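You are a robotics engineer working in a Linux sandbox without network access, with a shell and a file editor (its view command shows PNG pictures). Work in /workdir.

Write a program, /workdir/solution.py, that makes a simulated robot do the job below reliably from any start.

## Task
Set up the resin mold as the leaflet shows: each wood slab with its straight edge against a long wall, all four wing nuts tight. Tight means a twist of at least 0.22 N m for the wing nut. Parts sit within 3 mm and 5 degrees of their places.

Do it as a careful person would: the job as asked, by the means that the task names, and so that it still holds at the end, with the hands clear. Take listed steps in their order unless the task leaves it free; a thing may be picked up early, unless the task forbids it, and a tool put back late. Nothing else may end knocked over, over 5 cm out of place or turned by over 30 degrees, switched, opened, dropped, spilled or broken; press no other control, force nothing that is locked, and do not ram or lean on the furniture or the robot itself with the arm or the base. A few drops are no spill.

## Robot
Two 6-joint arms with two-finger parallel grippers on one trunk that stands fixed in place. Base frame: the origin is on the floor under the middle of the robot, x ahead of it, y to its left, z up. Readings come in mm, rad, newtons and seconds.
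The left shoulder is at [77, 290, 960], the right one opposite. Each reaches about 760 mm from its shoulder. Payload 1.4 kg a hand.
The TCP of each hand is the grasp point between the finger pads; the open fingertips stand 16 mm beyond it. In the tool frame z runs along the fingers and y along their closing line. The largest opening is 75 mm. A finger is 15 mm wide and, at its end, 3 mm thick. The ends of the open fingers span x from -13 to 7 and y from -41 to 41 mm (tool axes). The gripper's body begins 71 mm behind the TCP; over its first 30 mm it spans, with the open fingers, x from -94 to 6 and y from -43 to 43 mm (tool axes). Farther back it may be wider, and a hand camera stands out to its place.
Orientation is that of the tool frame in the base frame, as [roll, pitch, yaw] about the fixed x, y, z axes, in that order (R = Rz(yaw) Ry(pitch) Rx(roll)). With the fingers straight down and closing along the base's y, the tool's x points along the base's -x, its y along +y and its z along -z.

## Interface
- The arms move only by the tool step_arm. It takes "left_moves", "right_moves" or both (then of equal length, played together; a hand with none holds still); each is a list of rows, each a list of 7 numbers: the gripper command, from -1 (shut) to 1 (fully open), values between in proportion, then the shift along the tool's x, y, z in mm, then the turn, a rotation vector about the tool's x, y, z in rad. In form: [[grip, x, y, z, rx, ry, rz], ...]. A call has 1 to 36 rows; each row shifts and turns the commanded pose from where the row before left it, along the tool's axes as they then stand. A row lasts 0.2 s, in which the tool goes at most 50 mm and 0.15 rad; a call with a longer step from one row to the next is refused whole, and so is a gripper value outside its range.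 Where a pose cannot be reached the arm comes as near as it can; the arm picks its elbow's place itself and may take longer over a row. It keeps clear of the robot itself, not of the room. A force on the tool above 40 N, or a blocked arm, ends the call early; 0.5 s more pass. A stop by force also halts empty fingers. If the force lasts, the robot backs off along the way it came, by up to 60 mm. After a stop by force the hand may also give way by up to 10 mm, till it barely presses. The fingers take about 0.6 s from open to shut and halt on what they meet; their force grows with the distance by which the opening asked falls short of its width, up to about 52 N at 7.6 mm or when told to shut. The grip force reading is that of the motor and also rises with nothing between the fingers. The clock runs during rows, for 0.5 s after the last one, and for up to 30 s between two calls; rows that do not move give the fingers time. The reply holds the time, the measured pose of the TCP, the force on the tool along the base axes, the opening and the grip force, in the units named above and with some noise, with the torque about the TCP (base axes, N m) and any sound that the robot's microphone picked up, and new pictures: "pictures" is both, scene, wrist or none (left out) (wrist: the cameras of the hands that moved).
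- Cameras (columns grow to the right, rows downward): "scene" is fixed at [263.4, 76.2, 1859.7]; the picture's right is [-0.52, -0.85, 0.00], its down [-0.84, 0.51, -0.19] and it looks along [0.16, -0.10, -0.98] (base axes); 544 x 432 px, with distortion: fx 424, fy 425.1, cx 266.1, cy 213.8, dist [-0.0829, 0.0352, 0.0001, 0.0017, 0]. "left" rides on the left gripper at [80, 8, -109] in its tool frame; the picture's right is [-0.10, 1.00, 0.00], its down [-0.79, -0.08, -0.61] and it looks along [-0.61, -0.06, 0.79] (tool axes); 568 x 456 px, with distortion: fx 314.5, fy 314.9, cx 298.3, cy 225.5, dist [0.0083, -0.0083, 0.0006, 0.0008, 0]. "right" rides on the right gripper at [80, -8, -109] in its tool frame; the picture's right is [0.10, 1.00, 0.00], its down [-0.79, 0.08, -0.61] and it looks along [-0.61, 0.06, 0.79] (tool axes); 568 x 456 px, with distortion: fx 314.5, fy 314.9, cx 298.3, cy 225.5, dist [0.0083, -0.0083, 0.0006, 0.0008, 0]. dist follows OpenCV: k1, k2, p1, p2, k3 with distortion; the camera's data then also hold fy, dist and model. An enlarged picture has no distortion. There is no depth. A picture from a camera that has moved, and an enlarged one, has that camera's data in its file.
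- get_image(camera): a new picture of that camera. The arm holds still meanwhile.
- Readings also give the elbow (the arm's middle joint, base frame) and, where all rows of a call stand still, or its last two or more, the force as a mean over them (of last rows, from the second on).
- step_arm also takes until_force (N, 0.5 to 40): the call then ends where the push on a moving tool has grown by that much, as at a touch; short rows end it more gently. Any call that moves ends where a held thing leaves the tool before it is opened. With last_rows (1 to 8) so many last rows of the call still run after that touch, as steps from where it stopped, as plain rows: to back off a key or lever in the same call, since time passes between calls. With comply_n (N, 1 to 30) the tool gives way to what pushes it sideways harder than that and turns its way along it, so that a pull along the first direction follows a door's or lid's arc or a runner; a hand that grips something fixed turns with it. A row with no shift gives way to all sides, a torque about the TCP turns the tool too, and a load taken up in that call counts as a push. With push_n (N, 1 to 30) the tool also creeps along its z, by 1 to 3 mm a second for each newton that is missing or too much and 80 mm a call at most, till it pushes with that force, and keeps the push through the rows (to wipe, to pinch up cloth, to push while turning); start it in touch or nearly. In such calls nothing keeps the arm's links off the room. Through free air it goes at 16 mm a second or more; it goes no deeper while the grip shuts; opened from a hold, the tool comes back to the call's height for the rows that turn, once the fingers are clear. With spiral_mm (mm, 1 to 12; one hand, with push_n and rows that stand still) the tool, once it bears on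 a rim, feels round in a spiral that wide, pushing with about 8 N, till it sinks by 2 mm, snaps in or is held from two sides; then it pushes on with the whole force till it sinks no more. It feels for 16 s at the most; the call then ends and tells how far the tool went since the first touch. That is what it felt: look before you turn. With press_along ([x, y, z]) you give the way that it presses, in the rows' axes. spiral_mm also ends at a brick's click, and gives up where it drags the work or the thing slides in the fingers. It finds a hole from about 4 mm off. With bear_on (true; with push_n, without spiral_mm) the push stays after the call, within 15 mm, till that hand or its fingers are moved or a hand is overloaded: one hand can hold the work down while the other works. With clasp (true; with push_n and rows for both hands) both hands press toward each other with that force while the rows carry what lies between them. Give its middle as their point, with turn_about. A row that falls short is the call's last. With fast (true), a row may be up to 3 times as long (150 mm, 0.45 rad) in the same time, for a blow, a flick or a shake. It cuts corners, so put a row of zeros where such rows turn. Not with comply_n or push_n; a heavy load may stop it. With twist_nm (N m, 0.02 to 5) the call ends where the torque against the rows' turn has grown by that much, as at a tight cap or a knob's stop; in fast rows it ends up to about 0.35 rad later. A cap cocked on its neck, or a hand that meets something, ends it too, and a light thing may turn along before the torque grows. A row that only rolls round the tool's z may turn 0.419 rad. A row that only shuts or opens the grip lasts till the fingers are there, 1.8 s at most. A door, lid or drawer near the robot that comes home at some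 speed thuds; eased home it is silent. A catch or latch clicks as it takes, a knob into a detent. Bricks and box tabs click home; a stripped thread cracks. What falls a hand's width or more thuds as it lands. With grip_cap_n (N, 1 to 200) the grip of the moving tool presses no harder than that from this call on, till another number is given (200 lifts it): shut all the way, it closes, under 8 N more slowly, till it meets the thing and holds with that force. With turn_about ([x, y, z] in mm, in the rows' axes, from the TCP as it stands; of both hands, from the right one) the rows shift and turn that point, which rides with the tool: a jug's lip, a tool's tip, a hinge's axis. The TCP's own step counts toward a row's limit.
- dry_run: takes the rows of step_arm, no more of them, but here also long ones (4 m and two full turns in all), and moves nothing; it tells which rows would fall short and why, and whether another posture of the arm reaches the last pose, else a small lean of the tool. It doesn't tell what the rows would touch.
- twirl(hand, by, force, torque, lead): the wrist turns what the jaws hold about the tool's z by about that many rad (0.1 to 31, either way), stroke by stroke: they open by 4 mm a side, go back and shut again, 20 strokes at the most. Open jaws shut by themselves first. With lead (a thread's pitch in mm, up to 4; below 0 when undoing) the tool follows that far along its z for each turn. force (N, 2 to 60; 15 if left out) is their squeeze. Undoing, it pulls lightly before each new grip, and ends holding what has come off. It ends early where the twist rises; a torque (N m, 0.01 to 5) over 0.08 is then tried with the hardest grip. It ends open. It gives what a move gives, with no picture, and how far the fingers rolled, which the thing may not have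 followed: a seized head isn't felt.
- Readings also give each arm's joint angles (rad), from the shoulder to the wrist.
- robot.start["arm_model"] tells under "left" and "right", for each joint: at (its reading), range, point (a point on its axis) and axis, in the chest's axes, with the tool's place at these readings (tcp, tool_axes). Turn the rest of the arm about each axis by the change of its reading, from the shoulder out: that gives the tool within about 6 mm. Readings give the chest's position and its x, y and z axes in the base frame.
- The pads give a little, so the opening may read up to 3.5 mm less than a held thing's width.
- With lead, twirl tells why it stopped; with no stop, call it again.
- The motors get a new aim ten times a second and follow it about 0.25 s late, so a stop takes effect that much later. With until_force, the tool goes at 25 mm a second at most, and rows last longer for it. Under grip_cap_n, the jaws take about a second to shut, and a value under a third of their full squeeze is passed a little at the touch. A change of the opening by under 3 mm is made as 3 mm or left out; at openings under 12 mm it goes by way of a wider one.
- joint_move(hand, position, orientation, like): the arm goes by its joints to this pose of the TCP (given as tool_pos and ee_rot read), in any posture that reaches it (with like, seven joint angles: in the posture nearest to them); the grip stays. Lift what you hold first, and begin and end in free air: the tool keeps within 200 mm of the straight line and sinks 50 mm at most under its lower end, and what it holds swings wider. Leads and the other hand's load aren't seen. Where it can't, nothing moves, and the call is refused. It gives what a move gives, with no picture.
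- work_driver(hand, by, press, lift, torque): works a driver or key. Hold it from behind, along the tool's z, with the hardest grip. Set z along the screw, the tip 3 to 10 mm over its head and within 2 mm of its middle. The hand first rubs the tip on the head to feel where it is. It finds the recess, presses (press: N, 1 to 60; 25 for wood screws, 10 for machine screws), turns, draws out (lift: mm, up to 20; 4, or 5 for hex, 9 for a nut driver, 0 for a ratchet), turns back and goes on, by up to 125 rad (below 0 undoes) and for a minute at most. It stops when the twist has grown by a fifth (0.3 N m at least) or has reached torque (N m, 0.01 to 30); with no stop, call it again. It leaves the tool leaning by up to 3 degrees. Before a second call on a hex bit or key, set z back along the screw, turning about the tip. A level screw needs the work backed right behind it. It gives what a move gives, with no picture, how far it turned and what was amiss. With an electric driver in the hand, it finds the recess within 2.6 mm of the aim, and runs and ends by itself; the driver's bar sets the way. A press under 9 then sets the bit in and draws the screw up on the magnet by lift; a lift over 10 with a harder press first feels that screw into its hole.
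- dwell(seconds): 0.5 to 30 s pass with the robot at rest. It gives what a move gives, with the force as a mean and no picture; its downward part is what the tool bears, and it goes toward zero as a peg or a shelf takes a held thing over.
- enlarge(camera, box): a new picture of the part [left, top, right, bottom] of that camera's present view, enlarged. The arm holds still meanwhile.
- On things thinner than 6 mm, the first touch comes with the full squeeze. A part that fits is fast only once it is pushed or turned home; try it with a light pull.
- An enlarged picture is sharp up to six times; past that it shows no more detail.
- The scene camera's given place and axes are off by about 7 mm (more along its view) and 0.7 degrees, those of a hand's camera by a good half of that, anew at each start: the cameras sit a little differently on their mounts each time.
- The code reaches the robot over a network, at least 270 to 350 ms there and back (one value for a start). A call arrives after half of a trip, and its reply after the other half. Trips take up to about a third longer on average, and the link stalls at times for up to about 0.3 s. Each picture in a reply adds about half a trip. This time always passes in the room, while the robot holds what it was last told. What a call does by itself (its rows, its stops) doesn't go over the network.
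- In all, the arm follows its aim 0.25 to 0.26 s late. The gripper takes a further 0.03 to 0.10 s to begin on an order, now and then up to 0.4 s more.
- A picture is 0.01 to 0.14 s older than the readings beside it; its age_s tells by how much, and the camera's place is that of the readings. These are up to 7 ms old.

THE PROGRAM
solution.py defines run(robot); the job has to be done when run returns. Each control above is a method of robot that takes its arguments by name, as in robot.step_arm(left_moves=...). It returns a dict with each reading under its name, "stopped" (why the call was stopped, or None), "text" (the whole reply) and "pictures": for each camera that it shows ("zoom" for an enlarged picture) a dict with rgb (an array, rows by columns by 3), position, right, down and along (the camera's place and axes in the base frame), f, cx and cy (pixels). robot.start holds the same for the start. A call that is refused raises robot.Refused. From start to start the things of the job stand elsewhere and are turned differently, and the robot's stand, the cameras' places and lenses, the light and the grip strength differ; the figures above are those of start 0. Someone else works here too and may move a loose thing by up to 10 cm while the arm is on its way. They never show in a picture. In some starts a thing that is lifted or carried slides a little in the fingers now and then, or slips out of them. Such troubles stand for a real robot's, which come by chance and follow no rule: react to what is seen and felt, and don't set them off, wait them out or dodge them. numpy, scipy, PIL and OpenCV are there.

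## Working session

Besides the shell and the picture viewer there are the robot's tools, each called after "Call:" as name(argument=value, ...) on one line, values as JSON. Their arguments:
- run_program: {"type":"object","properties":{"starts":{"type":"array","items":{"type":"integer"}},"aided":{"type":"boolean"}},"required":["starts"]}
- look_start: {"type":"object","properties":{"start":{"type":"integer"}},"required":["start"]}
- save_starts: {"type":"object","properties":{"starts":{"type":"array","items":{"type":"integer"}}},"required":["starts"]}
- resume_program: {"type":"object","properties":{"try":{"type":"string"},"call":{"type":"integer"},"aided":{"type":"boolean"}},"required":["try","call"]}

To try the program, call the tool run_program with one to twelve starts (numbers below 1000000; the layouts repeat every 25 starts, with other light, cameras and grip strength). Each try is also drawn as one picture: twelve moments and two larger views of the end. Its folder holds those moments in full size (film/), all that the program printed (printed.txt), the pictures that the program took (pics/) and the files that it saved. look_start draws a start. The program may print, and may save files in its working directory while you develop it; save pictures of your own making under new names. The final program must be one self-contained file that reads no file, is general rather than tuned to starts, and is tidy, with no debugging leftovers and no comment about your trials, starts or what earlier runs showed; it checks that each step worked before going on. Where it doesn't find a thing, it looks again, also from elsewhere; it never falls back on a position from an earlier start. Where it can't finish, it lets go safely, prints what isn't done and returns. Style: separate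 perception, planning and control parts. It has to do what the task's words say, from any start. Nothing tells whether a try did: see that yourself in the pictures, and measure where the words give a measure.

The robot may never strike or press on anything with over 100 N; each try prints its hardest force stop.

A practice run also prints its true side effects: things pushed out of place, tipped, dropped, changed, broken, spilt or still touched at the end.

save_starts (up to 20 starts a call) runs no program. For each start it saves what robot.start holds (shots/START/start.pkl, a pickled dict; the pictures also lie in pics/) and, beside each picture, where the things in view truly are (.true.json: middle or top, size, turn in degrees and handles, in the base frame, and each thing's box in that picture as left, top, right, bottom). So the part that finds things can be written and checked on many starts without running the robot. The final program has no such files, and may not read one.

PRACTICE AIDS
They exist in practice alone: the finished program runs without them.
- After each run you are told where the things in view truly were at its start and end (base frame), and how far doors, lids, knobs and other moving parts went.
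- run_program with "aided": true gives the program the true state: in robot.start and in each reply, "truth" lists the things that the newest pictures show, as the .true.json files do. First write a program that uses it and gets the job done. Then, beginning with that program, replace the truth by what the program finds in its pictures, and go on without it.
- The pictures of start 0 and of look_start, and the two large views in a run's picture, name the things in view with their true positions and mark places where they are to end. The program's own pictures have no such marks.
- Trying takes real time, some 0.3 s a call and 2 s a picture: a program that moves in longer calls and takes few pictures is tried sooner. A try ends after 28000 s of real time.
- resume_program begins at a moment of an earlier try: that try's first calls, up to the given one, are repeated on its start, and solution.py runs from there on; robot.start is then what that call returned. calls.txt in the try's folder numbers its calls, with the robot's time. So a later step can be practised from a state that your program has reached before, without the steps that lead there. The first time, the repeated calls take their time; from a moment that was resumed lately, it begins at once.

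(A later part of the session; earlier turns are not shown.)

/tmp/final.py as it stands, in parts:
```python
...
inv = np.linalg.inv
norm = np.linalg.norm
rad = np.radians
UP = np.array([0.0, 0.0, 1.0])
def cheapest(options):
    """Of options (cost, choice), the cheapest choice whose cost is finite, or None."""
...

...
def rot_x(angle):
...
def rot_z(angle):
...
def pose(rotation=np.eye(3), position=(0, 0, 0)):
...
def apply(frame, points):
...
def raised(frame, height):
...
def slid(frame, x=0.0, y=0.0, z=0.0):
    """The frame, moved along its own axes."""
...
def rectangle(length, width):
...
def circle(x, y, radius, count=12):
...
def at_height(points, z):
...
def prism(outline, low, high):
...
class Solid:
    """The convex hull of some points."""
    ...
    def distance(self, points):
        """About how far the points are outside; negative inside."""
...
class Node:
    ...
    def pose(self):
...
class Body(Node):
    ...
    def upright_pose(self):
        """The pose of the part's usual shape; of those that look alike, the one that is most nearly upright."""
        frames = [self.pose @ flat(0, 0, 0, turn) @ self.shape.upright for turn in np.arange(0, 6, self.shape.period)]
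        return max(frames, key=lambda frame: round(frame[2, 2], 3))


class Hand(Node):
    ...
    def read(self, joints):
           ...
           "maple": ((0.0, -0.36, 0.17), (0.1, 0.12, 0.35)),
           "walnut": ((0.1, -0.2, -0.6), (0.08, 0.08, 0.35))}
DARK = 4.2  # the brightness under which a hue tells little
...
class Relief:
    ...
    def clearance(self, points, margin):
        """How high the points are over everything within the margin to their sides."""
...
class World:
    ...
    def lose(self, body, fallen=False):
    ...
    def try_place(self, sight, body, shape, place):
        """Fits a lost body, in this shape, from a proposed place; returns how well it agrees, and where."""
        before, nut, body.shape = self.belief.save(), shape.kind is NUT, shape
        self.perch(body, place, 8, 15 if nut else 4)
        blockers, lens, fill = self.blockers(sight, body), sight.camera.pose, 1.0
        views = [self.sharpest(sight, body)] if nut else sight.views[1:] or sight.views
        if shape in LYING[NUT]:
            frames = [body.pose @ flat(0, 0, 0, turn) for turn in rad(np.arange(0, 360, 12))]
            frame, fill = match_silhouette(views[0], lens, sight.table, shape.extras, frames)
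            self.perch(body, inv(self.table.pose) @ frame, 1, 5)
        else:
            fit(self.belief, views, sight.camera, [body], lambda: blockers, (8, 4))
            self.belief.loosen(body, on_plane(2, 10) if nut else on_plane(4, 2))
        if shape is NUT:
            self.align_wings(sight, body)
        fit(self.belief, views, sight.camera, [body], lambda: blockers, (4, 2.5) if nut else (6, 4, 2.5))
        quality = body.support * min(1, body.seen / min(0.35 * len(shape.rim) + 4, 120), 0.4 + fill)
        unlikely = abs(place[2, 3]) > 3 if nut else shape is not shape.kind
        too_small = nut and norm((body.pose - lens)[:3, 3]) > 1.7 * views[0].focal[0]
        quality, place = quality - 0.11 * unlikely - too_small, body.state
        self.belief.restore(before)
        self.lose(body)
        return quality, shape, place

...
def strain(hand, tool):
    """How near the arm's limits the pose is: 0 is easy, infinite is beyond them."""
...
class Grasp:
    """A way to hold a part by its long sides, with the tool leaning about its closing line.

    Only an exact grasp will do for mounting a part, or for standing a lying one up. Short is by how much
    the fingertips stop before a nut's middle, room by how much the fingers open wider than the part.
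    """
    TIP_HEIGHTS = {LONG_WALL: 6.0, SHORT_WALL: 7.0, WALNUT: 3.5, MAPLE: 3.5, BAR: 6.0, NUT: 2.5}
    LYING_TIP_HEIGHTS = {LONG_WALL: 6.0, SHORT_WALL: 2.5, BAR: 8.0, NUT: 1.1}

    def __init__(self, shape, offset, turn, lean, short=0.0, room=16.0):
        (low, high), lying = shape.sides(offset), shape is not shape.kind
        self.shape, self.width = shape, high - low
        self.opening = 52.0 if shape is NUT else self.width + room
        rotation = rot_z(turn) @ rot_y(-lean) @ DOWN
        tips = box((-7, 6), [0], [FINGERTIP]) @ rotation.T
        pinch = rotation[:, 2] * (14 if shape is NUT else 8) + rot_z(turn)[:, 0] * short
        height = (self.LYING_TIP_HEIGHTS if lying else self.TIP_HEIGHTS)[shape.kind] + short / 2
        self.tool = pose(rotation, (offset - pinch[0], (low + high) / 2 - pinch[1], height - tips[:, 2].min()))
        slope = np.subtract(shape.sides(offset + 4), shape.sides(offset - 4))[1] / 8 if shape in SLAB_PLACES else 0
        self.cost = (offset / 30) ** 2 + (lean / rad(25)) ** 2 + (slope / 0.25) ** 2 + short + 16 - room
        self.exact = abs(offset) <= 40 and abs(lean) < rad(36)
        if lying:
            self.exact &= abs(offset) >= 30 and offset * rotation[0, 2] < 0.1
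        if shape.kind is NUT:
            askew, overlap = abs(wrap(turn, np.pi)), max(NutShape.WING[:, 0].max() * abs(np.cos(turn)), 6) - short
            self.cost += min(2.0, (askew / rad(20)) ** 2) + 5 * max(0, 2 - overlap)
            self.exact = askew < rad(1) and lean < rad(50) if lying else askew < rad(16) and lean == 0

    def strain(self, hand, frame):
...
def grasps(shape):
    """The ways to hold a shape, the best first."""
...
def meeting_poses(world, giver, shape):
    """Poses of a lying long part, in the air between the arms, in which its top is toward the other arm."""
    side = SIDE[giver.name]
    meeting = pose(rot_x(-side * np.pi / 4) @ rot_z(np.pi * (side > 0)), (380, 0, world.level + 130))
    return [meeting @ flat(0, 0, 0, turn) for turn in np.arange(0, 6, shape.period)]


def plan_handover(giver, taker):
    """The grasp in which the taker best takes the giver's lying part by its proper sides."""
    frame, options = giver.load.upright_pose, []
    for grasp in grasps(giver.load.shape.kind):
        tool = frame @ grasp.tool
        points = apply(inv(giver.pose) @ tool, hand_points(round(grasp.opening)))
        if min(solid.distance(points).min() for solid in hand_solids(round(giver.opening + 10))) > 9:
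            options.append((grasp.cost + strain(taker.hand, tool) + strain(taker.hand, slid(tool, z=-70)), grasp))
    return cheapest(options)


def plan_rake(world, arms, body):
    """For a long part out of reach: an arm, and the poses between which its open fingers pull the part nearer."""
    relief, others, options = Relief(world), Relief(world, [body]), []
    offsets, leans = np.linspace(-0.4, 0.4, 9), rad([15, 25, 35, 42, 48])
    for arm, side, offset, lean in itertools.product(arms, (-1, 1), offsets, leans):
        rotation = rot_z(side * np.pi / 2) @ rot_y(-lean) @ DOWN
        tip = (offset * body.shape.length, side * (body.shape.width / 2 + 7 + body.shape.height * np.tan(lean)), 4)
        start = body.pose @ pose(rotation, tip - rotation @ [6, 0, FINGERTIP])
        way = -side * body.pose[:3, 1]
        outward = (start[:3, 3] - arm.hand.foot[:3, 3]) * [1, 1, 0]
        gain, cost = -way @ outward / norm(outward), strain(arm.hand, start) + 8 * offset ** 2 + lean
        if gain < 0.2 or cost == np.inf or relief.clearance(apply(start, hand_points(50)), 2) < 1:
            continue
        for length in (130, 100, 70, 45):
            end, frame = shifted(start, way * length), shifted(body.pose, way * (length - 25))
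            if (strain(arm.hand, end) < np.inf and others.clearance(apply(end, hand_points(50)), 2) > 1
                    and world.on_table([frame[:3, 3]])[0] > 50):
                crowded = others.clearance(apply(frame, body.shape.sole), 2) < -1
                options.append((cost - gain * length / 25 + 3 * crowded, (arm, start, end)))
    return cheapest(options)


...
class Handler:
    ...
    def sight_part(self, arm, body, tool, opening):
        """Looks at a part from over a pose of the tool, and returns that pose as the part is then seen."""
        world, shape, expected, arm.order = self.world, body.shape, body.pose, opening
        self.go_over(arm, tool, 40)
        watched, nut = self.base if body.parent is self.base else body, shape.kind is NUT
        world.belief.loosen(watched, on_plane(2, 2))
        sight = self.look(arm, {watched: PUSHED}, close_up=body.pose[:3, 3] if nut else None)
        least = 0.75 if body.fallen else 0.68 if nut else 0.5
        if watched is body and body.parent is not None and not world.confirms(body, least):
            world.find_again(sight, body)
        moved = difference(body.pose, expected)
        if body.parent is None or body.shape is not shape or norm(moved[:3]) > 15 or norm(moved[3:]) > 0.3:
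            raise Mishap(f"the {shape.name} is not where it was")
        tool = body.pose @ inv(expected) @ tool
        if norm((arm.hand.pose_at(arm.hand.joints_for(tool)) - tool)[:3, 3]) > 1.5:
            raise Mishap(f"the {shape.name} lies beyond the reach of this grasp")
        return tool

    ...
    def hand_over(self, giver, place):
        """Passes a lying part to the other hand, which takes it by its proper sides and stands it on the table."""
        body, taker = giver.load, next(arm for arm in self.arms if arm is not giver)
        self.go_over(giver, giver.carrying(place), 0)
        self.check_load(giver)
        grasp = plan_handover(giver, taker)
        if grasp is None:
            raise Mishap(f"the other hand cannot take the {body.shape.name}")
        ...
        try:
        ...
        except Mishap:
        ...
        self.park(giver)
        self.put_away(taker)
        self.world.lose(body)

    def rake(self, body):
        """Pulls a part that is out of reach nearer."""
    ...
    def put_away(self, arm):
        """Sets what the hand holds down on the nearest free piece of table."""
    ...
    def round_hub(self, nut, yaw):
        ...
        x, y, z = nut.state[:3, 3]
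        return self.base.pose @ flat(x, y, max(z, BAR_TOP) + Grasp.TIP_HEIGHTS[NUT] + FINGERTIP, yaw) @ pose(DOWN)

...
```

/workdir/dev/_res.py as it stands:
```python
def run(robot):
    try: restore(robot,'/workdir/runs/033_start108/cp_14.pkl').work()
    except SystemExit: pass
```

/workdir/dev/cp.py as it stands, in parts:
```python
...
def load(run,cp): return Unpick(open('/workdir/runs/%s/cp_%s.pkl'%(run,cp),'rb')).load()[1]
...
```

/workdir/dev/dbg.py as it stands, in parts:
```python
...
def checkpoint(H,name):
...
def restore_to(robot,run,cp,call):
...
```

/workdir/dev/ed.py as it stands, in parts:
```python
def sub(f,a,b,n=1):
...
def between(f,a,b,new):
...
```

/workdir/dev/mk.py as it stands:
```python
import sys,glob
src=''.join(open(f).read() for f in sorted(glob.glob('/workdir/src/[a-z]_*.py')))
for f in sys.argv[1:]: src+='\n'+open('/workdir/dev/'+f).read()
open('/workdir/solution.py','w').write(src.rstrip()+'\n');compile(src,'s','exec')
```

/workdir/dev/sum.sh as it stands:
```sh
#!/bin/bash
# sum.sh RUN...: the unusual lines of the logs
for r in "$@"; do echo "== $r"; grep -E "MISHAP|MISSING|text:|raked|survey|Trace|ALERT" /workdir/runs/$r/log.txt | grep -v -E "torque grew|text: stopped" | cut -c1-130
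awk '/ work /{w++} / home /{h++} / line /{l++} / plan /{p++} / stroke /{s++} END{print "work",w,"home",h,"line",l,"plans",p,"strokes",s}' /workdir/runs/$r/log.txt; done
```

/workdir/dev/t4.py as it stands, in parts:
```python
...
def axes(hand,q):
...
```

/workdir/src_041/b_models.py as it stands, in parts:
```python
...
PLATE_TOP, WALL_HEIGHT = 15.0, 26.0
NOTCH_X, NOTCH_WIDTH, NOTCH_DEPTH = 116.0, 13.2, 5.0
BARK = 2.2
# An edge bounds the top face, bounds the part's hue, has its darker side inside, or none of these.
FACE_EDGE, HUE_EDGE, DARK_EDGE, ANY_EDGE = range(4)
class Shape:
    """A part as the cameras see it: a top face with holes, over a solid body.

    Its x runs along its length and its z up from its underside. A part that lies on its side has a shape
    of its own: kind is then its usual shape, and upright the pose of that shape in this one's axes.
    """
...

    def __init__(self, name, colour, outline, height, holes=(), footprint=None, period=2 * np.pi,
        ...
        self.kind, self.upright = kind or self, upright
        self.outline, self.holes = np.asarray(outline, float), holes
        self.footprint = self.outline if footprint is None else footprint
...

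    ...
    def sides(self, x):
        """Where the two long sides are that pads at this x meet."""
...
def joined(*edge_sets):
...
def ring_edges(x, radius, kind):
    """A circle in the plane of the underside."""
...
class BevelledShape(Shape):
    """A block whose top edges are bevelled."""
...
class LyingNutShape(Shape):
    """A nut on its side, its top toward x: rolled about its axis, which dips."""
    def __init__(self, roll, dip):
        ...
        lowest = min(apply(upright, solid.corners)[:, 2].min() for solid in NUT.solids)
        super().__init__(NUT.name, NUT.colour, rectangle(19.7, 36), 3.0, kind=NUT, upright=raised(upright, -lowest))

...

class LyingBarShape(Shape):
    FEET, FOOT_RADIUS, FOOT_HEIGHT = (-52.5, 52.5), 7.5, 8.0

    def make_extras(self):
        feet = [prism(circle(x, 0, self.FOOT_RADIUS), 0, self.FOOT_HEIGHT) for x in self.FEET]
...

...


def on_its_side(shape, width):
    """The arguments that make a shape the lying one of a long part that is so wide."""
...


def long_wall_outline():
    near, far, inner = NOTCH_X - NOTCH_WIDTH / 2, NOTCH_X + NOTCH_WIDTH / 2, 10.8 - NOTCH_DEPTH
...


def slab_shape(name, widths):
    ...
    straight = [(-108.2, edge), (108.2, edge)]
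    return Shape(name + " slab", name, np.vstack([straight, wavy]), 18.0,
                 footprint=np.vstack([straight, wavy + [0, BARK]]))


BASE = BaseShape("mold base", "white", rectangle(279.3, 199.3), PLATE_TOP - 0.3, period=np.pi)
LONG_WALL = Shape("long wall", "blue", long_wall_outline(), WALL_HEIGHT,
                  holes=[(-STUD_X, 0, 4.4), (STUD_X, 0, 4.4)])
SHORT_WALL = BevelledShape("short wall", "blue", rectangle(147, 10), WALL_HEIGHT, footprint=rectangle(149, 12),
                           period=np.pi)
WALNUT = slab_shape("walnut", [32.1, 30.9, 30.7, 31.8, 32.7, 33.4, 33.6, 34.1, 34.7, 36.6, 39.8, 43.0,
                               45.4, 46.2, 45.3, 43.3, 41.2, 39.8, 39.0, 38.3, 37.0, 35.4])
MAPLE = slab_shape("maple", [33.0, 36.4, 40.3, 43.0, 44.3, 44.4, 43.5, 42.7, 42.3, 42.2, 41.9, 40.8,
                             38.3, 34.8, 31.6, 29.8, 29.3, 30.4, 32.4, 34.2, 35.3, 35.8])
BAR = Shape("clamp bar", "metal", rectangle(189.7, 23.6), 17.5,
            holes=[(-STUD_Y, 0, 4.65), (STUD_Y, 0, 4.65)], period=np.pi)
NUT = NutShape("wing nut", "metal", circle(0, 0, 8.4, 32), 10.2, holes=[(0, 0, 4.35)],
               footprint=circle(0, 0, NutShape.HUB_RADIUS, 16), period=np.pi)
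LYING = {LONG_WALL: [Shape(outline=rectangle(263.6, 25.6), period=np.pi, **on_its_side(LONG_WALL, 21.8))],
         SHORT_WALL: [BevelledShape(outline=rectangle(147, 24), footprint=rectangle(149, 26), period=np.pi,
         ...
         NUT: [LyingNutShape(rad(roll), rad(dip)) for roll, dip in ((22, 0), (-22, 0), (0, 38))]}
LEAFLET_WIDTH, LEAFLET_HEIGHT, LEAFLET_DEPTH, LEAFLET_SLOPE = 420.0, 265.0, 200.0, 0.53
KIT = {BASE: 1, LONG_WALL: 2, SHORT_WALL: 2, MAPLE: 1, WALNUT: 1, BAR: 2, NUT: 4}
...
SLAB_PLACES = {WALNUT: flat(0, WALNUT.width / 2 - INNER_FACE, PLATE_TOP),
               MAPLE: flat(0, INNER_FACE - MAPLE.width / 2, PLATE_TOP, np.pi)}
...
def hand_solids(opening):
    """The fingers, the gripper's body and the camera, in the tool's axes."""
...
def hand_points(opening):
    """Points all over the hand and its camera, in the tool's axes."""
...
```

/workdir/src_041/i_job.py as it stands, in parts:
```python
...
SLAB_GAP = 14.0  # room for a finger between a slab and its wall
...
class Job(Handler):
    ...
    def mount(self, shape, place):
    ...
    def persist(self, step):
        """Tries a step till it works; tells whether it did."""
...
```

```bash
cd /workdir; bash dev/sum.sh $(ls runs | grep ^041) | cut -c1-140; echo; grep -v "      try" runs/041_start135/log.txt | tail -75 | cut -c1-170
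```

```text
== 041_start124
  6 survey lost []
work 16 home 8 line 23 plans 20 strokes 52
== 041_start125
  7 survey lost []
176   MISSING ['clamp bar']
195 survey lost []
work 12 home 8 line 23 plans 20 strokes 52
== 041_start126
  9 survey lost []
421   MISSING ['wing nut']
work 12 home 8 line 18 plans 20 strokes 53
== 041_start127
  6 survey lost []
146 MISHAP the right arm was stopped: stopped in row 6 (right hand): the held thing left the tool; the commanded pose is now the m
147   ALERT dropped maple slab [ 461.4 -102.   807.6]
154 survey lost []
197   raked [-77.7 -99.9   0. ] 1.0
work 19 home 9 line 19 plans 20 strokes 54
== 041_start128
  8 survey lost []
123 MISHAP the short wall did not go in
463 MISHAP the wing nut is not where it was
475 MISHAP the right arm was stopped: stopped in row 3 (right hand): the held thing left the tool; the commanded pose is now the m
476   ALERT dropped wing nut [404.  -69.5 749.3]
485 survey lost []
work 32 home 14 line 29 plans 22 strokes 54
== 041_start129
  9 survey lost []
work 19 home 9 line 26 plans 20 strokes 53
== 041_start130
  8 survey lost []
178   raked [-101.   -76.7    0. ] 1.0
work 22 home 8 line 28 plans 18 strokes 55
== 041_start131
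  7 survey lost []
work 12 home 8 line 21 plans 20 strokes 52
== 041_start132
  8 survey lost []
160    text: heard: thud
160 MISHAP the right arm was stopped: stopped in row 8 (right hand): the held thing left the tool; the commanded pose is now the m
161   ALERT dropped maple slab [ 481.1 -228.2  841.4]
170 survey lost []
211 MISHAP the left arm was stopped: stopped in row 6 (left hand): the held thing left the tool; the commanded pose is now the mea
212   ALERT dropped clamp bar [672.7 307.5 895.5]
221 survey lost []
226 MISHAP the left arm was stopped: stopped in row 5 (left hand): the held thing left the tool; the commanded pose is now the mea
227   ALERT dropped clamp bar [672.9 302.7 761.2]
236 survey lost []
work 12 home 9 line 25 plans 23 strokes 53
== 041_start133
  7 survey lost []
393 MISHAP the wing nut lies beyond the reach of this grasp
411   MISSING ['wing nut']
work 15 home 8 line 27 plans 20 strokes 53
== 041_start134
  8 survey lost []
 55 MISHAP the left arm was stopped: stopped in row 6 (left hand): the held thing left the tool; the commanded pose is now the mea
 56   ALERT dropped short wall [377.4 140.3 779.9]
 65 survey lost []
101   MISSING ['clamp bar']
118 survey lost []
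173 survey lost []
work 26 home 8 line 23 plans 23 strokes 52
== 041_start135
  6 survey lost []
 19 MISHAP the long wall is not where it was
148 MISHAP the right arm was stopped: stopped in row 7 (right hand): the held thing left the tool; the commanded pose is now the m
149   ALERT dropped walnut slab [ 435.9 -276.7  828.4]
156 survey lost []
157 MISHAP the walnut slab is not where it was
164 survey lost []
165 MISHAP the walnut slab is not where it was
172 survey lost []
173 MISHAP the walnut slab is not where it was
180 survey lost []
181 MISHAP the walnut slab is not where it was
188 survey lost []
189 MISHAP the walnut slab is not where it was
196 survey lost []
197 MISHAP the walnut slab is not where it was
204 survey lost []
205 MISHAP the walnut slab is not where it was
work 4 home 4 line 10 plans 17 strokes 

116    look l 592 0.93 mol 97 0.61
116   mounted short wall [-0.  -0.2 -0.   0.  -0.  -0.2] 172.0 1.0
116 checkpoint 04
116 STEP 4 a short wall
116 plan short wall right True 0.0 [ 384.9 -242.5] [ 435.3 -111.7]
118    look r 495 0.99 
119   over [ 0.5  0.3  1.   0.2 -0.3  0.1]
120   lower [-0.4 -0.  -0.2  0.1 -0.2 -0.2]
121   shut 11.3 12.0
122    look r 442 1.00 
122   held [-0.5 -0.  -0.5 -0.  -0.2  0.3]
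123    look r 761 0.97 
124    look r 719 0.96 
124   line [-0.7  0.5 -1.5  0.1 -0.2 -0. ]
125   work [-0.6  0.1 -9.3 -0.5  0.4  0.1]
126   home [ 0.3  0.7  0.  -0.2 -0.1  0.3]
129    look r 777 0.96 
129   mounted short wall [ 0.  -0.3  0.   0.  -0.   0.3] 170.1 1.0
129 checkpoint 05
129 STEP 5 the walnut slab
129 plan walnut slab right False 4.4 [ 541.7 -197.1] [ 386. -365.]
130    look r 517 0.98 
133   over [-2.1  0.  -2.1  0.1 -0.   0.2]
134   lower [-0.9 -0.9 -0.4 -0.   0.3  0. ]
135   shut 47.6 47.6
136    look r 550 0.98 
136   held [ 1.  -0.1  0.4 -0.2  0.3  0. ]
137    look r 555 0.94 
139   down [-0.4  1.  -0.7  0.1  0.1 -0.1]
142    look r 514 0.96 
142 plan walnut slab right True 0.5 [ 385.2 -364.2] [401.    3.4]
143    look r 534 0.95 
144   over [-0.1 -0.1  2.   0.4 -0.  -0.6]
145   lower [-0.9  0.3 -0.5 -0.2  0.4  0.2]
146   shut 47.4 48.4
147    look r 546 0.95 
147   held [ 1.  -0.2  0.6 -0.1  0.1 -0.3]
148    text: stopped in row 7 (right hand): the held thing left the tool; the commanded pose is now the measured one
148 MISHAP the right arm was stopped: stopped in row 7 (right hand): the held thing left the tool; the commanded pose is now the measured one
149   ALERT dropped walnut slab [ 435.9 -276.7  828.4]
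156    found walnut slab True 0.80 [ 362.8 -327.8   -0.     0.    -0.   108.8] False
156 survey lost []
156 plan walnut slab right True 0.4 [ 362.8 -327.9] [400.7   3.1]
157    look r 372 0.74 wal 218 0.61 win 17 0.24
157 MISHAP the walnut slab is not where it was
164    found walnut slab True 0.81 [ 362.9 -327.9   -0.     0.    -0.   108.8] False
164 survey lost []
164 plan walnut slab right True 0.5 [ 362.9 -328. ] [400.7   3.1]
165    look r 387 0.70 wal 225 0.58 win 25 0.15
165 MISHAP the walnut slab is not where it was
172    found walnut slab True 0.77 [ 363.  -328.    -0.     0.    -0.   108.8] False
172 survey lost []
172 plan walnut slab right True 0.6 [ 363. -328.] [400.8   3. ]
173    look r 384 0.79 wal 202 0.65
173 MISHAP the walnut slab is not where it was
180    found walnut slab True 0.84 [ 363.  -328.    -0.     0.    -0.   108.8] False
180 survey lost []
180 plan walnut slab right True 0.6 [ 363. -328.] [400.8   3. ]
181    look r 347 0.76 wal 205 0.64 win 9 0.13
181 MISHAP the walnut slab is not where it was
188    found walnut slab True 0.83 [ 363.  -328.    -0.     0.    -0.   108.8] False
188 survey lost []
188 plan walnut slab right True 1.0 [ 363. -328.] [400.8   3. ]
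189    look r 369 0.72 wal 213 0.58 win 17 0.11
189 MISHAP the walnut slab is not where it was
196    found walnut slab True 0.82 [ 363.1 -328.    -0.     0.    -0.   108.8] False
196 survey lost []
196 plan walnut slab right True 1.0 [ 363. -328.] [400.8   3. ]
197    look r 357 0.71 wal 223 0.61 win 15 0.00
197 MISHAP the walnut slab is not where it was
204    found walnut slab True 0.82 [ 363.1 -328.    -0.     0.    -0.   108.8] False
204 survey lost []
204 plan walnut slab right True 1.1 [ 363. -328.] [400.8   3. ]
205    look r 397 0.75 wal 186 0.63 win 8 0.28 win 76 0.69
205 MISHAP the walnut slab is not where it was
```

View /workdir/runs/041_start135/film.png

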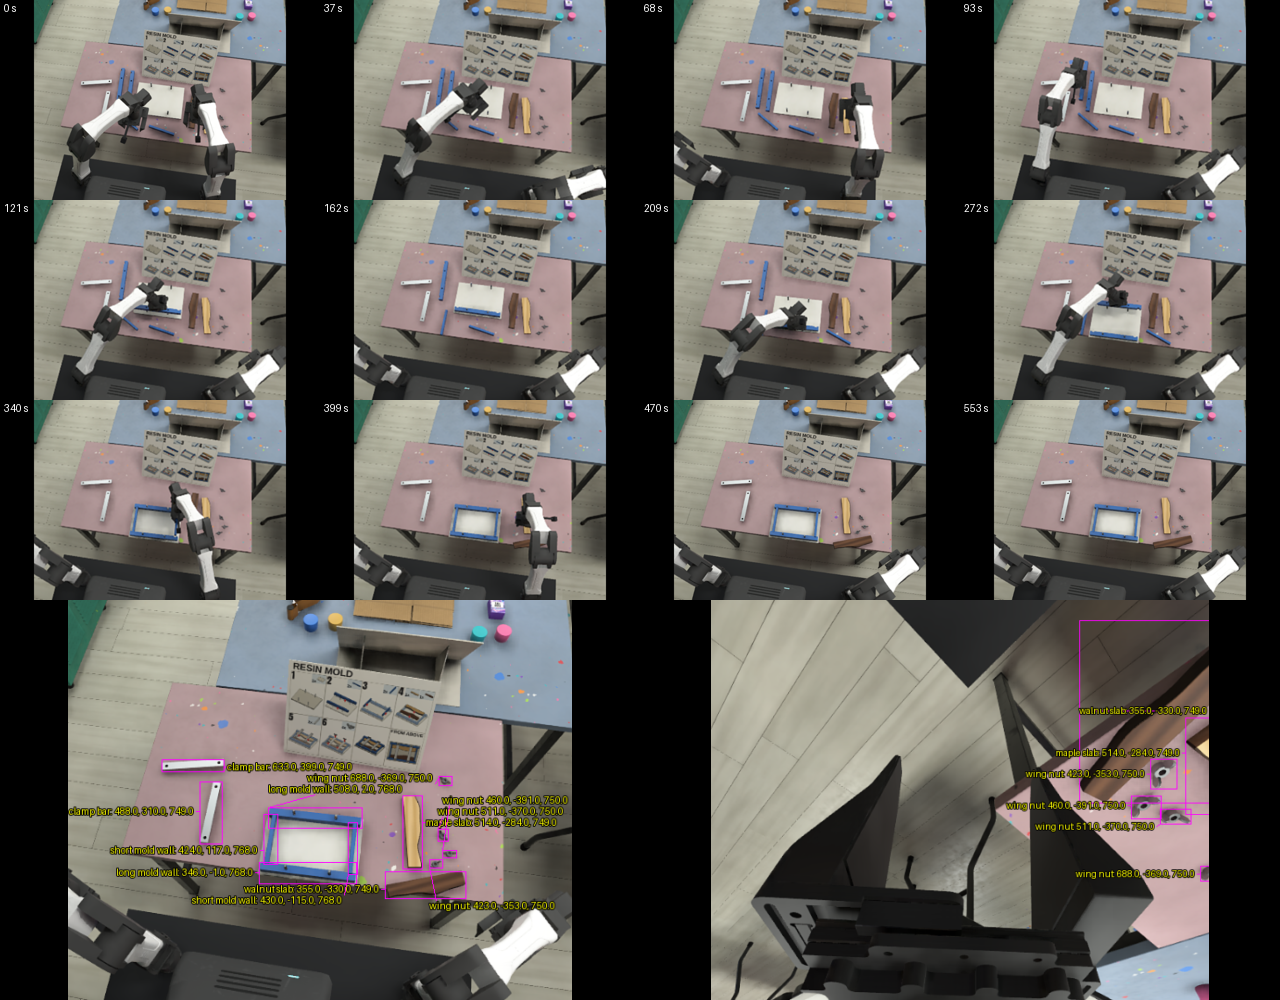

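```bash
cd /workdir; grep "try walnut" runs/041_start135/log.txt | head -14 | cut -c1-170; ls runs/041_start135/ov | tail -8; cat dev/cp.py; cat dev/res.sh; python dev/mon.py a 1 1.0 runs/041_start135/ov/157.jpg
```

```text
  6       try walnut slab True [ 542. -202.    0.    0.    0.    0.] [ 543.6 -200.5    0.    -0.     0.    -1.6] 146 0.90 1.00
  6       try walnut slab True [ 542. -202.    0.    0.    0.  180.] [ 543.6 -204.     0.     0.     0.  -178.6] 147 0.54 1.00
  6       try walnut slab True [ 658. -252.    0.    0.    0.  126.] [ 656.6 -254.5   -0.     0.    -0.   126.1] 140 0.15 1.00
  6       try walnut slab True [ 658. -252.    0.    0.    0.  -54.] [ 656.8 -253.2    0.     0.    -0.   -52.5] 139 0.17 1.00
  6       try walnut slab True [ 616. -282.    0.    0.    0.   81.] [ 615.5 -282.4   -0.     0.    -0.    80.3] 138 0.08 1.00
  6       try walnut slab True [ 616. -282.    0.   -0.   -0.  -99.] [ 614.5 -281.9   -0.     0.    -0.   -99.2] 130 0.12 1.00
156       try walnut slab True [ 364. -328.    0.    0.    0.  108.] [ 362.8 -327.8   -0.     0.    -0.   108.8] 132 0.80 1.00
156       try walnut slab True [ 364. -328.    0.    0.    0.  -72.] [ 364.  -327.5   -0.     0.     0.   -67. ] 124 0.54 1.00
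156       try walnut slab True [ 450. -432.    0.    0.    0.  153.] [ 455.6 -427.2   -0.     0.     0.   155.1] 150 0.07 1.00
156       try walnut slab True [ 450. -432.    0.    0.    0.  -27.] [ 454.9 -436.2    0.    -0.    -0.   -26.3] 150 0.08 1.00
156       try walnut slab True [ 416. -328.    0.    0.    0.   72.] [ 416.7 -329.6    0.     0.    -0.    71.5] 144 0.23 1.00
156       try walnut slab True [ 416. -328.    0.   -0.   -0. -108.] [ 413.5 -328.7   -0.    -0.    -0.  -106.7] 150 0.23 1.00
156       try walnut slab True [ 411.5 -323.2   15.6    5.4   -7.4   71.9] [ 411.  -326.4   15.8    4.8   -8.4   71.6] 163 0.18 1.00
156       try walnut slab True [ 411.5 -323.2   15.6    8.     5.8 -107.8] [ 411.5 -323.7   15.6    7.4    6.3 -107.2] 163 0.23 1.00
147.jpg
157.jpg
165.jpg
173.jpg
181.jpg
189.jpg
197.jpg
205.jpg
# offline: load a checkpoint
exec(open('/workdir/dev/core.py').read())
import os;os.chdir('/tmp')
exec(open('/workdir/dev/dbg.py').read())
os.chdir('/workdir')
def load(run,cp): return Unpick(open('/workdir/runs/%s/cp_%s.pkl'%(run,cp),'rb')).load()[1]
def calls(run):
    f=open('/workdir/runs/%s/calls.pkl'%run,'rb');out=[]
    while True:
        try: out.append(pickle.load(f))
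        except EOFError: return out
def decode(d): return {**d,'pictures':{c:{**p,'rgb':cv2.imdecode(p['rgb'],1)} for c,p in d.get('pictures',{}).items()}}
class Tape:
    Refused=KeyError
    def __init__(s,run,n,first=0): s.c=calls(run);s.i=n-first;s.start=decode(s.c[s.i][2])
    def __getattr__(s,name):
        def f(**k):
            s.i+=1;n,kk,d=s.c[s.i];assert n==name,(n,name);return decode(d)
        return f
def replay(run,cp,first=0):
    global LOGF
    os.chdir('/tmp');p='/workdir/runs/%s/cp_%s.pkl'%(run,cp);n=Unpick(open(p,'rb')).load()[0]
    return restore(Tape(run,n,first),p)
def marks(W,sight,v,k=4,bodies=None):
    im=cv2.resize(v.rgb.astype(np.uint8),None,fx=k,fy=k,interpolation=cv2.INTER_CUBIC);lens=sight.camera.pose
    zoom=v.focal[0]/sight.views[0].focal[0]
    for b in bodies or W.known():
        e=find_edges(v,lens,b,W.blockers(sight,b),np.ceil(2.5*zoom))
        if e is None: continue
        P,ac,fo,me,w=e;px=v.project(apply(inv(lens)@b.pose,P));er=(px*ac).sum(1,keepdims=True)-fo
        ok=((abs(er)<.6+.5*zoom)&(me>.04)).any(1)
        for p,o in zip(px,ok): cv2.circle(im,(int(round(p[0]*k+(k-1)/2)),int(round(p[1]*k+(k-1)/2))),2,(0,255,0) if o else (255,0,0),-1)
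    return im
#!/bin/bash
# res.sh RUN CHECKPOINT: builds a solution that goes on from a checkpoint
cd /workdir; cat > dev/_res.py <<EOF
def run(robot):
    try: restore(robot,'/workdir/runs/$1/cp_$2.pkl').work()
    except SystemExit: pass
EOF
python dev/mk.py dbg.py _res.py; grep "checkpoint $2" runs/$1/log.txt
```

View /workdir/view/a.png

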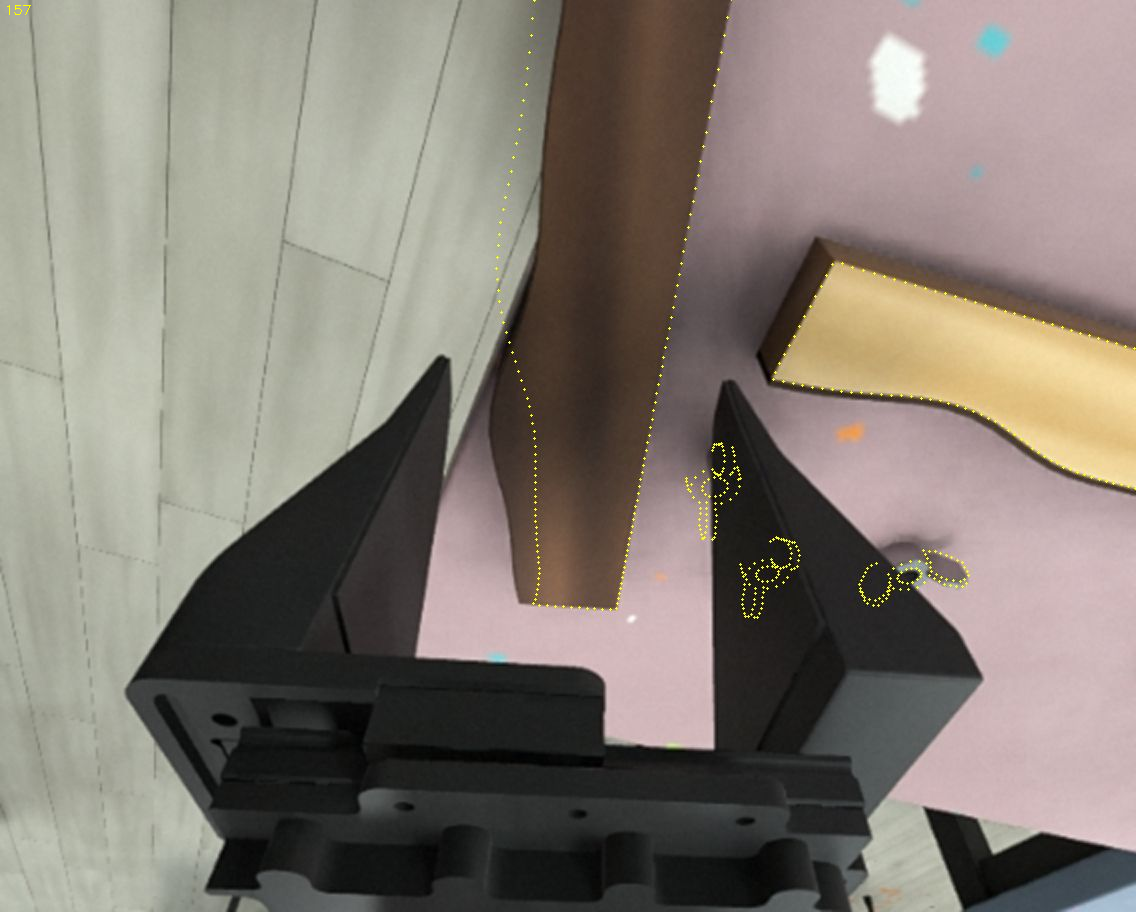

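```bash
cd /workdir; cat > /tmp/e1.py <<'E'
exec(open('/workdir/dev/ed.py').read())
between('b_','''    Its x runs along its length and its z up from its underside.''','''        self.outline, self.holes =''','''    Its x runs along its length and its z up from its underside; fingertips grip it down to the tip height.
    A part on its side or back has a shape of its own: kind is then its usual shape, righted the one that a
    quarter turn toward that gives, and upright the pose of the righted shape in this one's axes.
    """
    slack = 0.6  # pixels by which an edge may show off its place
    lookalike = 0.11  # by how much it must fit better than the usual shape does, to be believed

    def __init__(self, name, colour, outline, height, tip_height, holes=(), footprint=None, period=2 * np.pi,
                 righted=None, upright=np.eye(4)):
        self.name, self.colour, self.height, self.tip_height, self.period = name, colour, height, tip_height, period
        self.kind, self.righted, self.upright = righted.kind if righted else self, righted, upright
''')
sub('b_','''rectangle(19.7, 36), 3.0, kind=NUT, upright=raised(upright, -lowest))''','''rectangle(19.7, 36), 3.0, 1.1, righted=NUT,
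                         upright=raised(upright, -lowest))''')
between('b_','def on_its_side(','def long_wall_outline','''class UpturnedBarShape(Shape):
    lookalike = -0.05

    def make_extras(self):
        return [Solid(prism(circle(x, 0, FOOT_RADIUS), self.height, self.height + FOOT_HEIGHT)) for x in FEET]

    def edges(self, eye):
        sets = [super().edges(eye)]
        for x in FEET:
            points, directions, outward, kinds = ring_edges(x, FOOT_RADIUS - 0.2, DARK_EDGE)
            far = ((eye - points) * outward).sum(axis=1) < 0
            sets.append((points + np.outer(self.height + FOOT_HEIGHT * far, UP), directions, outward, kinds))
        return joined(*sets)


class EdgewiseSlabShape(Shape):
    """A slab that stands on its straight edge, its top toward y."""

    def __init__(self, slab):
        upright = pose(rot_x(-np.pi / 2) @ rot_z(np.pi), (0, -slab.height / 2, slab.width / 2))
        super().__init__(slab.name, "bark", rectangle(slab.length, slab.height), slab.width, 12.0,
                         righted=slab, upright=upright)

    def make_rim(self):
        points, outward = super().make_rim()
        xs, _, heights = apply(self.upright, at_height(self.kind.footprint[2:], 0)).T
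        points[:, 2] = np.interp(points[:, 0], xs, heights) - BARK * (points[:, 1] / self.width + 0.5)
        return points, outward

    def edges(self, eye):
        directions = np.roll(self.rim, -1, axis=0) - self.rim
        near = ((eye - self.rim) * self.outward).sum(axis=1, keepdims=True) > 0
        points = np.where(near, self.rim * [1, 1, 0], self.rim)
        directions = np.where(near, np.cross(UP, self.outward), directions / norm(directions, axis=1, keepdims=True))
        return points, directions, self.outward, np.full(len(points), ANY_EDGE)


class UpturnedSlabShape(Shape):
    lookalike = 0.02

    def __init__(self, edgewise):
        slab = edgewise.kind
        super().__init__(outline=slab.footprint[::-1] * [-1, 1], tip_height=slab.tip_height,
                         **rolled(edgewise, slab.height, slab.width / 2))


def rolled(shape, width, middle=WALL_HEIGHT / 2):
    """The arguments for a long shape of this width that is rolled onto its side, with y = 0 at this height of it."""
    return dict(name=shape.name, colour=shape.kind.colour, height=width, righted=shape,
                upright=pose(rot_x(-np.pi / 2), (0, -middle, width / 2)))


''')
sub('b_','''class LyingBarShape(Shape):
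    FEET, FOOT_RADIUS, FOOT_HEIGHT = (-52.5, 52.5), 7.5, 8.0

''','''class LyingBarShape(Shape):
''')
s=open('/workdir/src/b_models.py').read()
for k in ('FEET','FOOT_RADIUS','FOOT_HEIGHT'): s=s.replace('self.'+k,k)
open('/workdir/src/b_models.py','w').write(s)
sub('b_','''BARK = 2.2
''','''FEET, FOOT_RADIUS, FOOT_HEIGHT = (-52.5, 52.5), 7.5, 8.0  # under a clamp bar
BARK = 2.2  # by how much a slab's underside is wider than its top
''')
sub('b_','np.vstack([straight, wavy]), 18.0,','np.vstack([straight, wavy]), 18.0, 3.5,')
sub('b_','PLATE_TOP - 0.3, period','PLATE_TOP - 0.3, None, period')
sub('b_','long_wall_outline(), WALL_HEIGHT,','long_wall_outline(), WALL_HEIGHT, 6.0,')
sub('b_','rectangle(147, 10), WALL_HEIGHT, footprint','rectangle(147, 10), WALL_HEIGHT, 7.0, footprint')
sub('b_','rectangle(189.7, 23.6), 17.5,','rectangle(189.7, 23.6), 17.5, 6.0,')
sub('b_','circle(0, 0, 8.4, 32), 10.2, holes','circle(0, 0, 8.4, 32), 10.2, 2.5, holes')
between('b_','LYING = {','LEAFLET_WIDTH,','''BAR_ON_SIDE = LyingBarShape(outline=rectangle(189.7, 9.6), tip_height=8.0, **rolled(BAR, 23.8))
LYING = {LONG_WALL: [Shape(outline=rectangle(263.6, 25.6), tip_height=6.0, period=np.pi, **rolled(LONG_WALL, 21.8))],
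         SHORT_WALL: [BevelledShape(outline=rectangle(147, 24), footprint=rectangle(149, 26), tip_height=2.5,
                                    period=np.pi, **rolled(SHORT_WALL, 12.0))],
         BAR: [BAR_ON_SIDE, UpturnedBarShape(outline=BAR.outline, holes=BAR.holes, tip_height=2.0, period=np.pi,
                                             **rolled(BAR_ON_SIDE, 9.6, BAR_ON_SIDE.height / 2))],
         NUT: [LyingNutShape(rad(roll), rad(dip)) for roll, dip in ((22, 0), (-22, 0), (0, 38))],
         **{shape.kind: [shape, UpturnedSlabShape(shape)] for shape in map(EdgewiseSlabShape, (WALNUT, MAPLE))}}
''')
sub('c_','''"""The pose of the part's usual shape; of those''','''"""The pose of a lying part's righted shape; of those''')
sub('d_','''           "walnut": ((0.1, -0.2, -0.6), (0.08, 0.08, 0.35))}''','''           "walnut": ((0.1, -0.2, -0.6), (0.08, 0.08, 0.35)),
           "bark": ((0.05, -0.2, -0.9), (0.1, 0.1, 0.45))}''')
sub('e_','''        unlikely = abs(place[2, 3]) > 3 if nut else shape is not shape.kind
''','''        unlikely = abs(place[2, 3]) > 3 if nut else shape is not shape.kind
''')
sub('e_','quality - 0.11 * unlikely - too_small','quality - shape.lookalike * unlikely - too_small')
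between('f_','    TIP_HEIGHTS = {','    def __init__(self, shape, offset','\n')
sub('f_','''        height = (self.LYING_TIP_HEIGHTS if lying else self.TIP_HEIGHTS)[shape.kind] + short / 2
''','''        height = shape.tip_height + short / 2
''')
sub('f_','''        slope = np.subtract(shape.sides(offset + 4), shape.sides(offset - 4))[1] / 8 if shape in SLAB_PLACES else 0
''','''        slope = (shape.sides(offset + 4)[1] - shape.sides(offset - 4)[1]) / 8 if shape.kind in SLAB_PLACES else 0
''')
between('f_','def plan_handover(','def plan_rake(','''def plan_handover(giver, taker):
    """The grasp in which the taker best takes the giver's lying part by its other two sides."""
    frame, shape, options = giver.load.upright_pose, giver.load.shape.righted, []
    for grasp in grasps(shape):
        tool, points = frame @ grasp.tool, apply(grasp.tool, hand_points(round(grasp.opening)))
        pads = apply(grasp.tool, hand_points(round(grasp.width)))
        if (clearance(hand_solids(round(giver.opening + 10)), apply(inv(giver.pose) @ frame, points)) > 9
                and clearance(shape.extras, pads) > 3):
            options.append((grasp.cost + strain(taker.hand, tool) + strain(taker.hand, slid(tool, z=-70)), grasp))
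    return cheapest(options)


''')
sub('f_','def plan_handover(','''def clearance(solids, points):
    return min((solid.distance(points).min() for solid in solids), default=np.inf)


def plan_handover(''')
sub('f_','''"""Poses of a lying long part, in the air between the arms, in which its top is toward the other arm."""''','''"""Poses of a lying long part, in the air between the arms, with the side to come up toward the other arm."""''')
sub('h_','Grasp.TIP_HEIGHTS[NUT]','NUT.tip_height')
sub('h_','''which takes it by its proper sides and stands it on the table."""''','''which sets it on the table a quarter turn more upright."""''')
sub('h_','''        self.put_away(taker)
        self.world.lose(body)
''','''        self.put_away(taker)
        if body.shape.righted is None:
            self.world.lose(body)  # which way round it stands has to be seen anew
''')
sub('h_','''        least = 0.75 if body.fallen else 0.68 if nut else 0.5
''','''        least = (0.75 + 0.1 * (shape.kind in SLAB_PLACES)) if body.fallen else 0.68 if nut else 0.5
''')
E
python /tmp/e1.py && python dev/final.py /tmp/final.py; cat dev/core.py; ls dev | tr '\n' ' '
cat > /tmp/t.py <<'E'
exec(open('/workdir/dev/cp.py').read())
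for k in (WALNUT,MAPLE):
    e,u=LYING[k]; print(e.rim[:,2].min(),e.rim[:,2].max(),e.height,(u.upright@e.upright).round(2), u.outward[:2], k.outward[:2])
    P=apply(u.upright@e.upright,at_height(k.footprint,0)); print(np.abs(np.sort(P[:,0]+P[:,1]*.01)-np.sort(u.outline@[1,.01])).max())
    xs=apply(e.upright, at_height(k.footprint[2:], 0))[:,0]; print(xs[:3])
print((LYING[BAR][1].upright@BAR_ON_SIDE.upright).round(2))
E
python /tmp/t.py
```

```text
unused run
unused local edges _eye
unused top set()
undefined set()
2687 lines
import sys,glob,time
for f in sorted(glob.glob('/workdir/src/[a-z]_*.py')): exec(compile(open(f).read(),f,'exec'))
np.set_printoptions(precision=2,suppress=True,linewidth=200)
sys.path.insert(0,'/workdir/dev')
from data import *
exec(open('/workdir/dev/draw.py').read())
def true_poses(s):
    out=[];T=truth(s)
    if not any(t['name']=='mold base' for t in T):
        T.append(dict(name='mold base',centre=[570,{3:100,15:50}.get(s%25,0),0],yaw=-90))
    for t in T:
        sh,off={'mold base':(BASE,0),'long mold wall':(LONG_WALL,0),'short mold wall':(SHORT_WALL,90),'walnut slab':(WALNUT,0),'maple slab':(MAPLE,0),'clamp bar':(BAR,90),'wing nut':(NUT,0)}.get(t['name'],(None,0))
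        if sh: out.append((sh,flat(*t['centre'][:2],0,rad(t['yaw']+off))))
    return out
_res.py ba.py calib.pkl calib2.pkl chk_map.py core.py cp.py data.py dbg.py dist.py draw.py e1.py e2.py e3.py e4.py ed.py final.py full.py kin0.py lib0.py maps.pkl maps2.pkl meas0.py meas1.py mk.py mon.py mont.py nutbench.py nutset.py res.sh sil.pkl sim.py sum.sh t1.py t10.py t11.py t12.py t13.py t14.py t15.py t16.py t17.py t18.py t19.py t2.py t3.py t4.py t41.py t42.py t43.py t44.py t45.py t46.py t47.py t48.py t5.py t6.py t7.py t8.py t9.py t9b.py wingfit.py works.py works2.py x1.py x10.py x11.py x12.py x13.py x2.py x3.py x4.py x5.py x6.py x7.py x8.py x9.py 30.706250000000008 48.353125 48.400000000000006 [[-1. -0.  0.  0.]
 [-0.  1.  0.  0.]
 [-0.  0. -1. 18.]
 [ 0.  0.  0.  1.]] [[-0.1  1.   0. ]
 [-0.1  1.   0. ]] [[ 0. -1.  0.]
 [ 0. -1.  0.]]
3.552713678800501e-15
[-108.2  -97.9  -87.6]
29.31562499999999 46.58854166666667 46.599999999999994 [[-1. -0.  0.  0.]
 [-0.  1.  0.  0.]
 [-0.  0. -1. 18.]
 [ 0.  0.  0.  1.]] [[0.3 0.9 0. ]
 [0.3 0.9 0. ]] [[ 0. -1.  0.]
 [ 0. -1.  0.]]
3.552713678800501e-15
[-108.2  -97.9  -87.6]
[[ 1.   0.   0.   0. ]
 [ 0.  -1.   0.   0. ]
 [ 0.  -0.  -1.  17.8]
 [ 0.   0.   0.   1. ]]
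```

```bash
cd /workdir; cat > dev/_res.py <<'E'
def run(robot):
    H=restore_to(robot,'041_start135','05',149)
    H.persist(lambda: H.mount(WALNUT, slid(SLAB_PLACES[WALNUT], 0, SLAB_GAP, 0)))
    checkpoint(H,'end')
E
python dev/mk.py dbg.py _res.py; sed -n 148,152p runs/041_start135/calls.txt | cut -c1-150
```

```text
148 397.8 s step_arm
149 399.0 s step_arm
150 400.2 s step_arm
151 401.5 s step_arm
152 403.2 s step_arm
```

Call:
resume_program(try="041_start135", call=149)

```text
start 135: the program ran to its end; ended at 631 s after 88 calls; force stops 0; side effects: none; picture: runs/042_start135/film.png
truly, at the start (base frame, mm): long mold wall middle [607.0, 182.0, 753.0], turned 4.0 degrees; short mold wall middle [413.0, 159.0, 753.0], turned -32.0 degrees; walnut slab middle [535.0, -201.0, 749.0], turned -2.0 degrees; clamp bar middle [488.0, 310.0, 749.0], turned -89.0 degrees; long mold wall middle [617.0, 244.0, 753.0], turned 4.0 degrees; short mold wall middle [388.0, -37.0, 753.0], turned -12.0 degrees; maple slab middle [514.0, -285.0, 749.0], turned -172.0 degrees; clamp bar middle [633.0, 399.0, 749.0], turned 12.0 degrees; wing nut middle [419.0, -360.0, 750.0], turned 110.0 degrees; wing nut middle [511.0, -370.0, 750.0], turned 45.0 degrees; wing nut middle [460.0, -391.0, 750.0], turned -84.0 degrees; wing nut middle [688.0, -369.0, 750.0], turned 64.0 degrees; mold base middle [570.0, 0.0, 772.0], turned -90.0 degrees
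truly, at the end (base frame, mm): long mold wall middle [346.0, -1.0, 768.0], turned -89.0 degrees; short mold wall middle [424.0, 117.0, 768.0], turned -89.0 degrees; walnut slab middle [396.0, 1.0, 764.0], turned -89.0 degrees; clamp bar middle [488.0, 310.0, 749.0], turned -89.0 degrees; long mold wall middle [508.0, 2.0, 768.0], turned 91.0 degrees; short mold wall middle [430.0, -116.0, 768.0], turned -89.0 degrees; maple slab middle [514.0, -284.0, 749.0], turned -172.0 degrees; clamp bar middle [633.0, 399.0, 749.0], turned 12.0 degrees; wing nut middle [423.0, -353.0, 750.0], turned 126.0 degrees; wing nut middle [511.0, -370.0, 750.0], turned 45.0 degrees; wing nut middle [460.0, -391.0, 750.0], turned -84.0 degrees; wing nut middle [688.0, -369.0, 750.0], turned 64.0 degrees; mold base middle [427.0, 1.0, 772.0], turned -89.0 degrees; mold leaflet middle [807.0, -83.0, 873.0], turned -92.0 degrees
```

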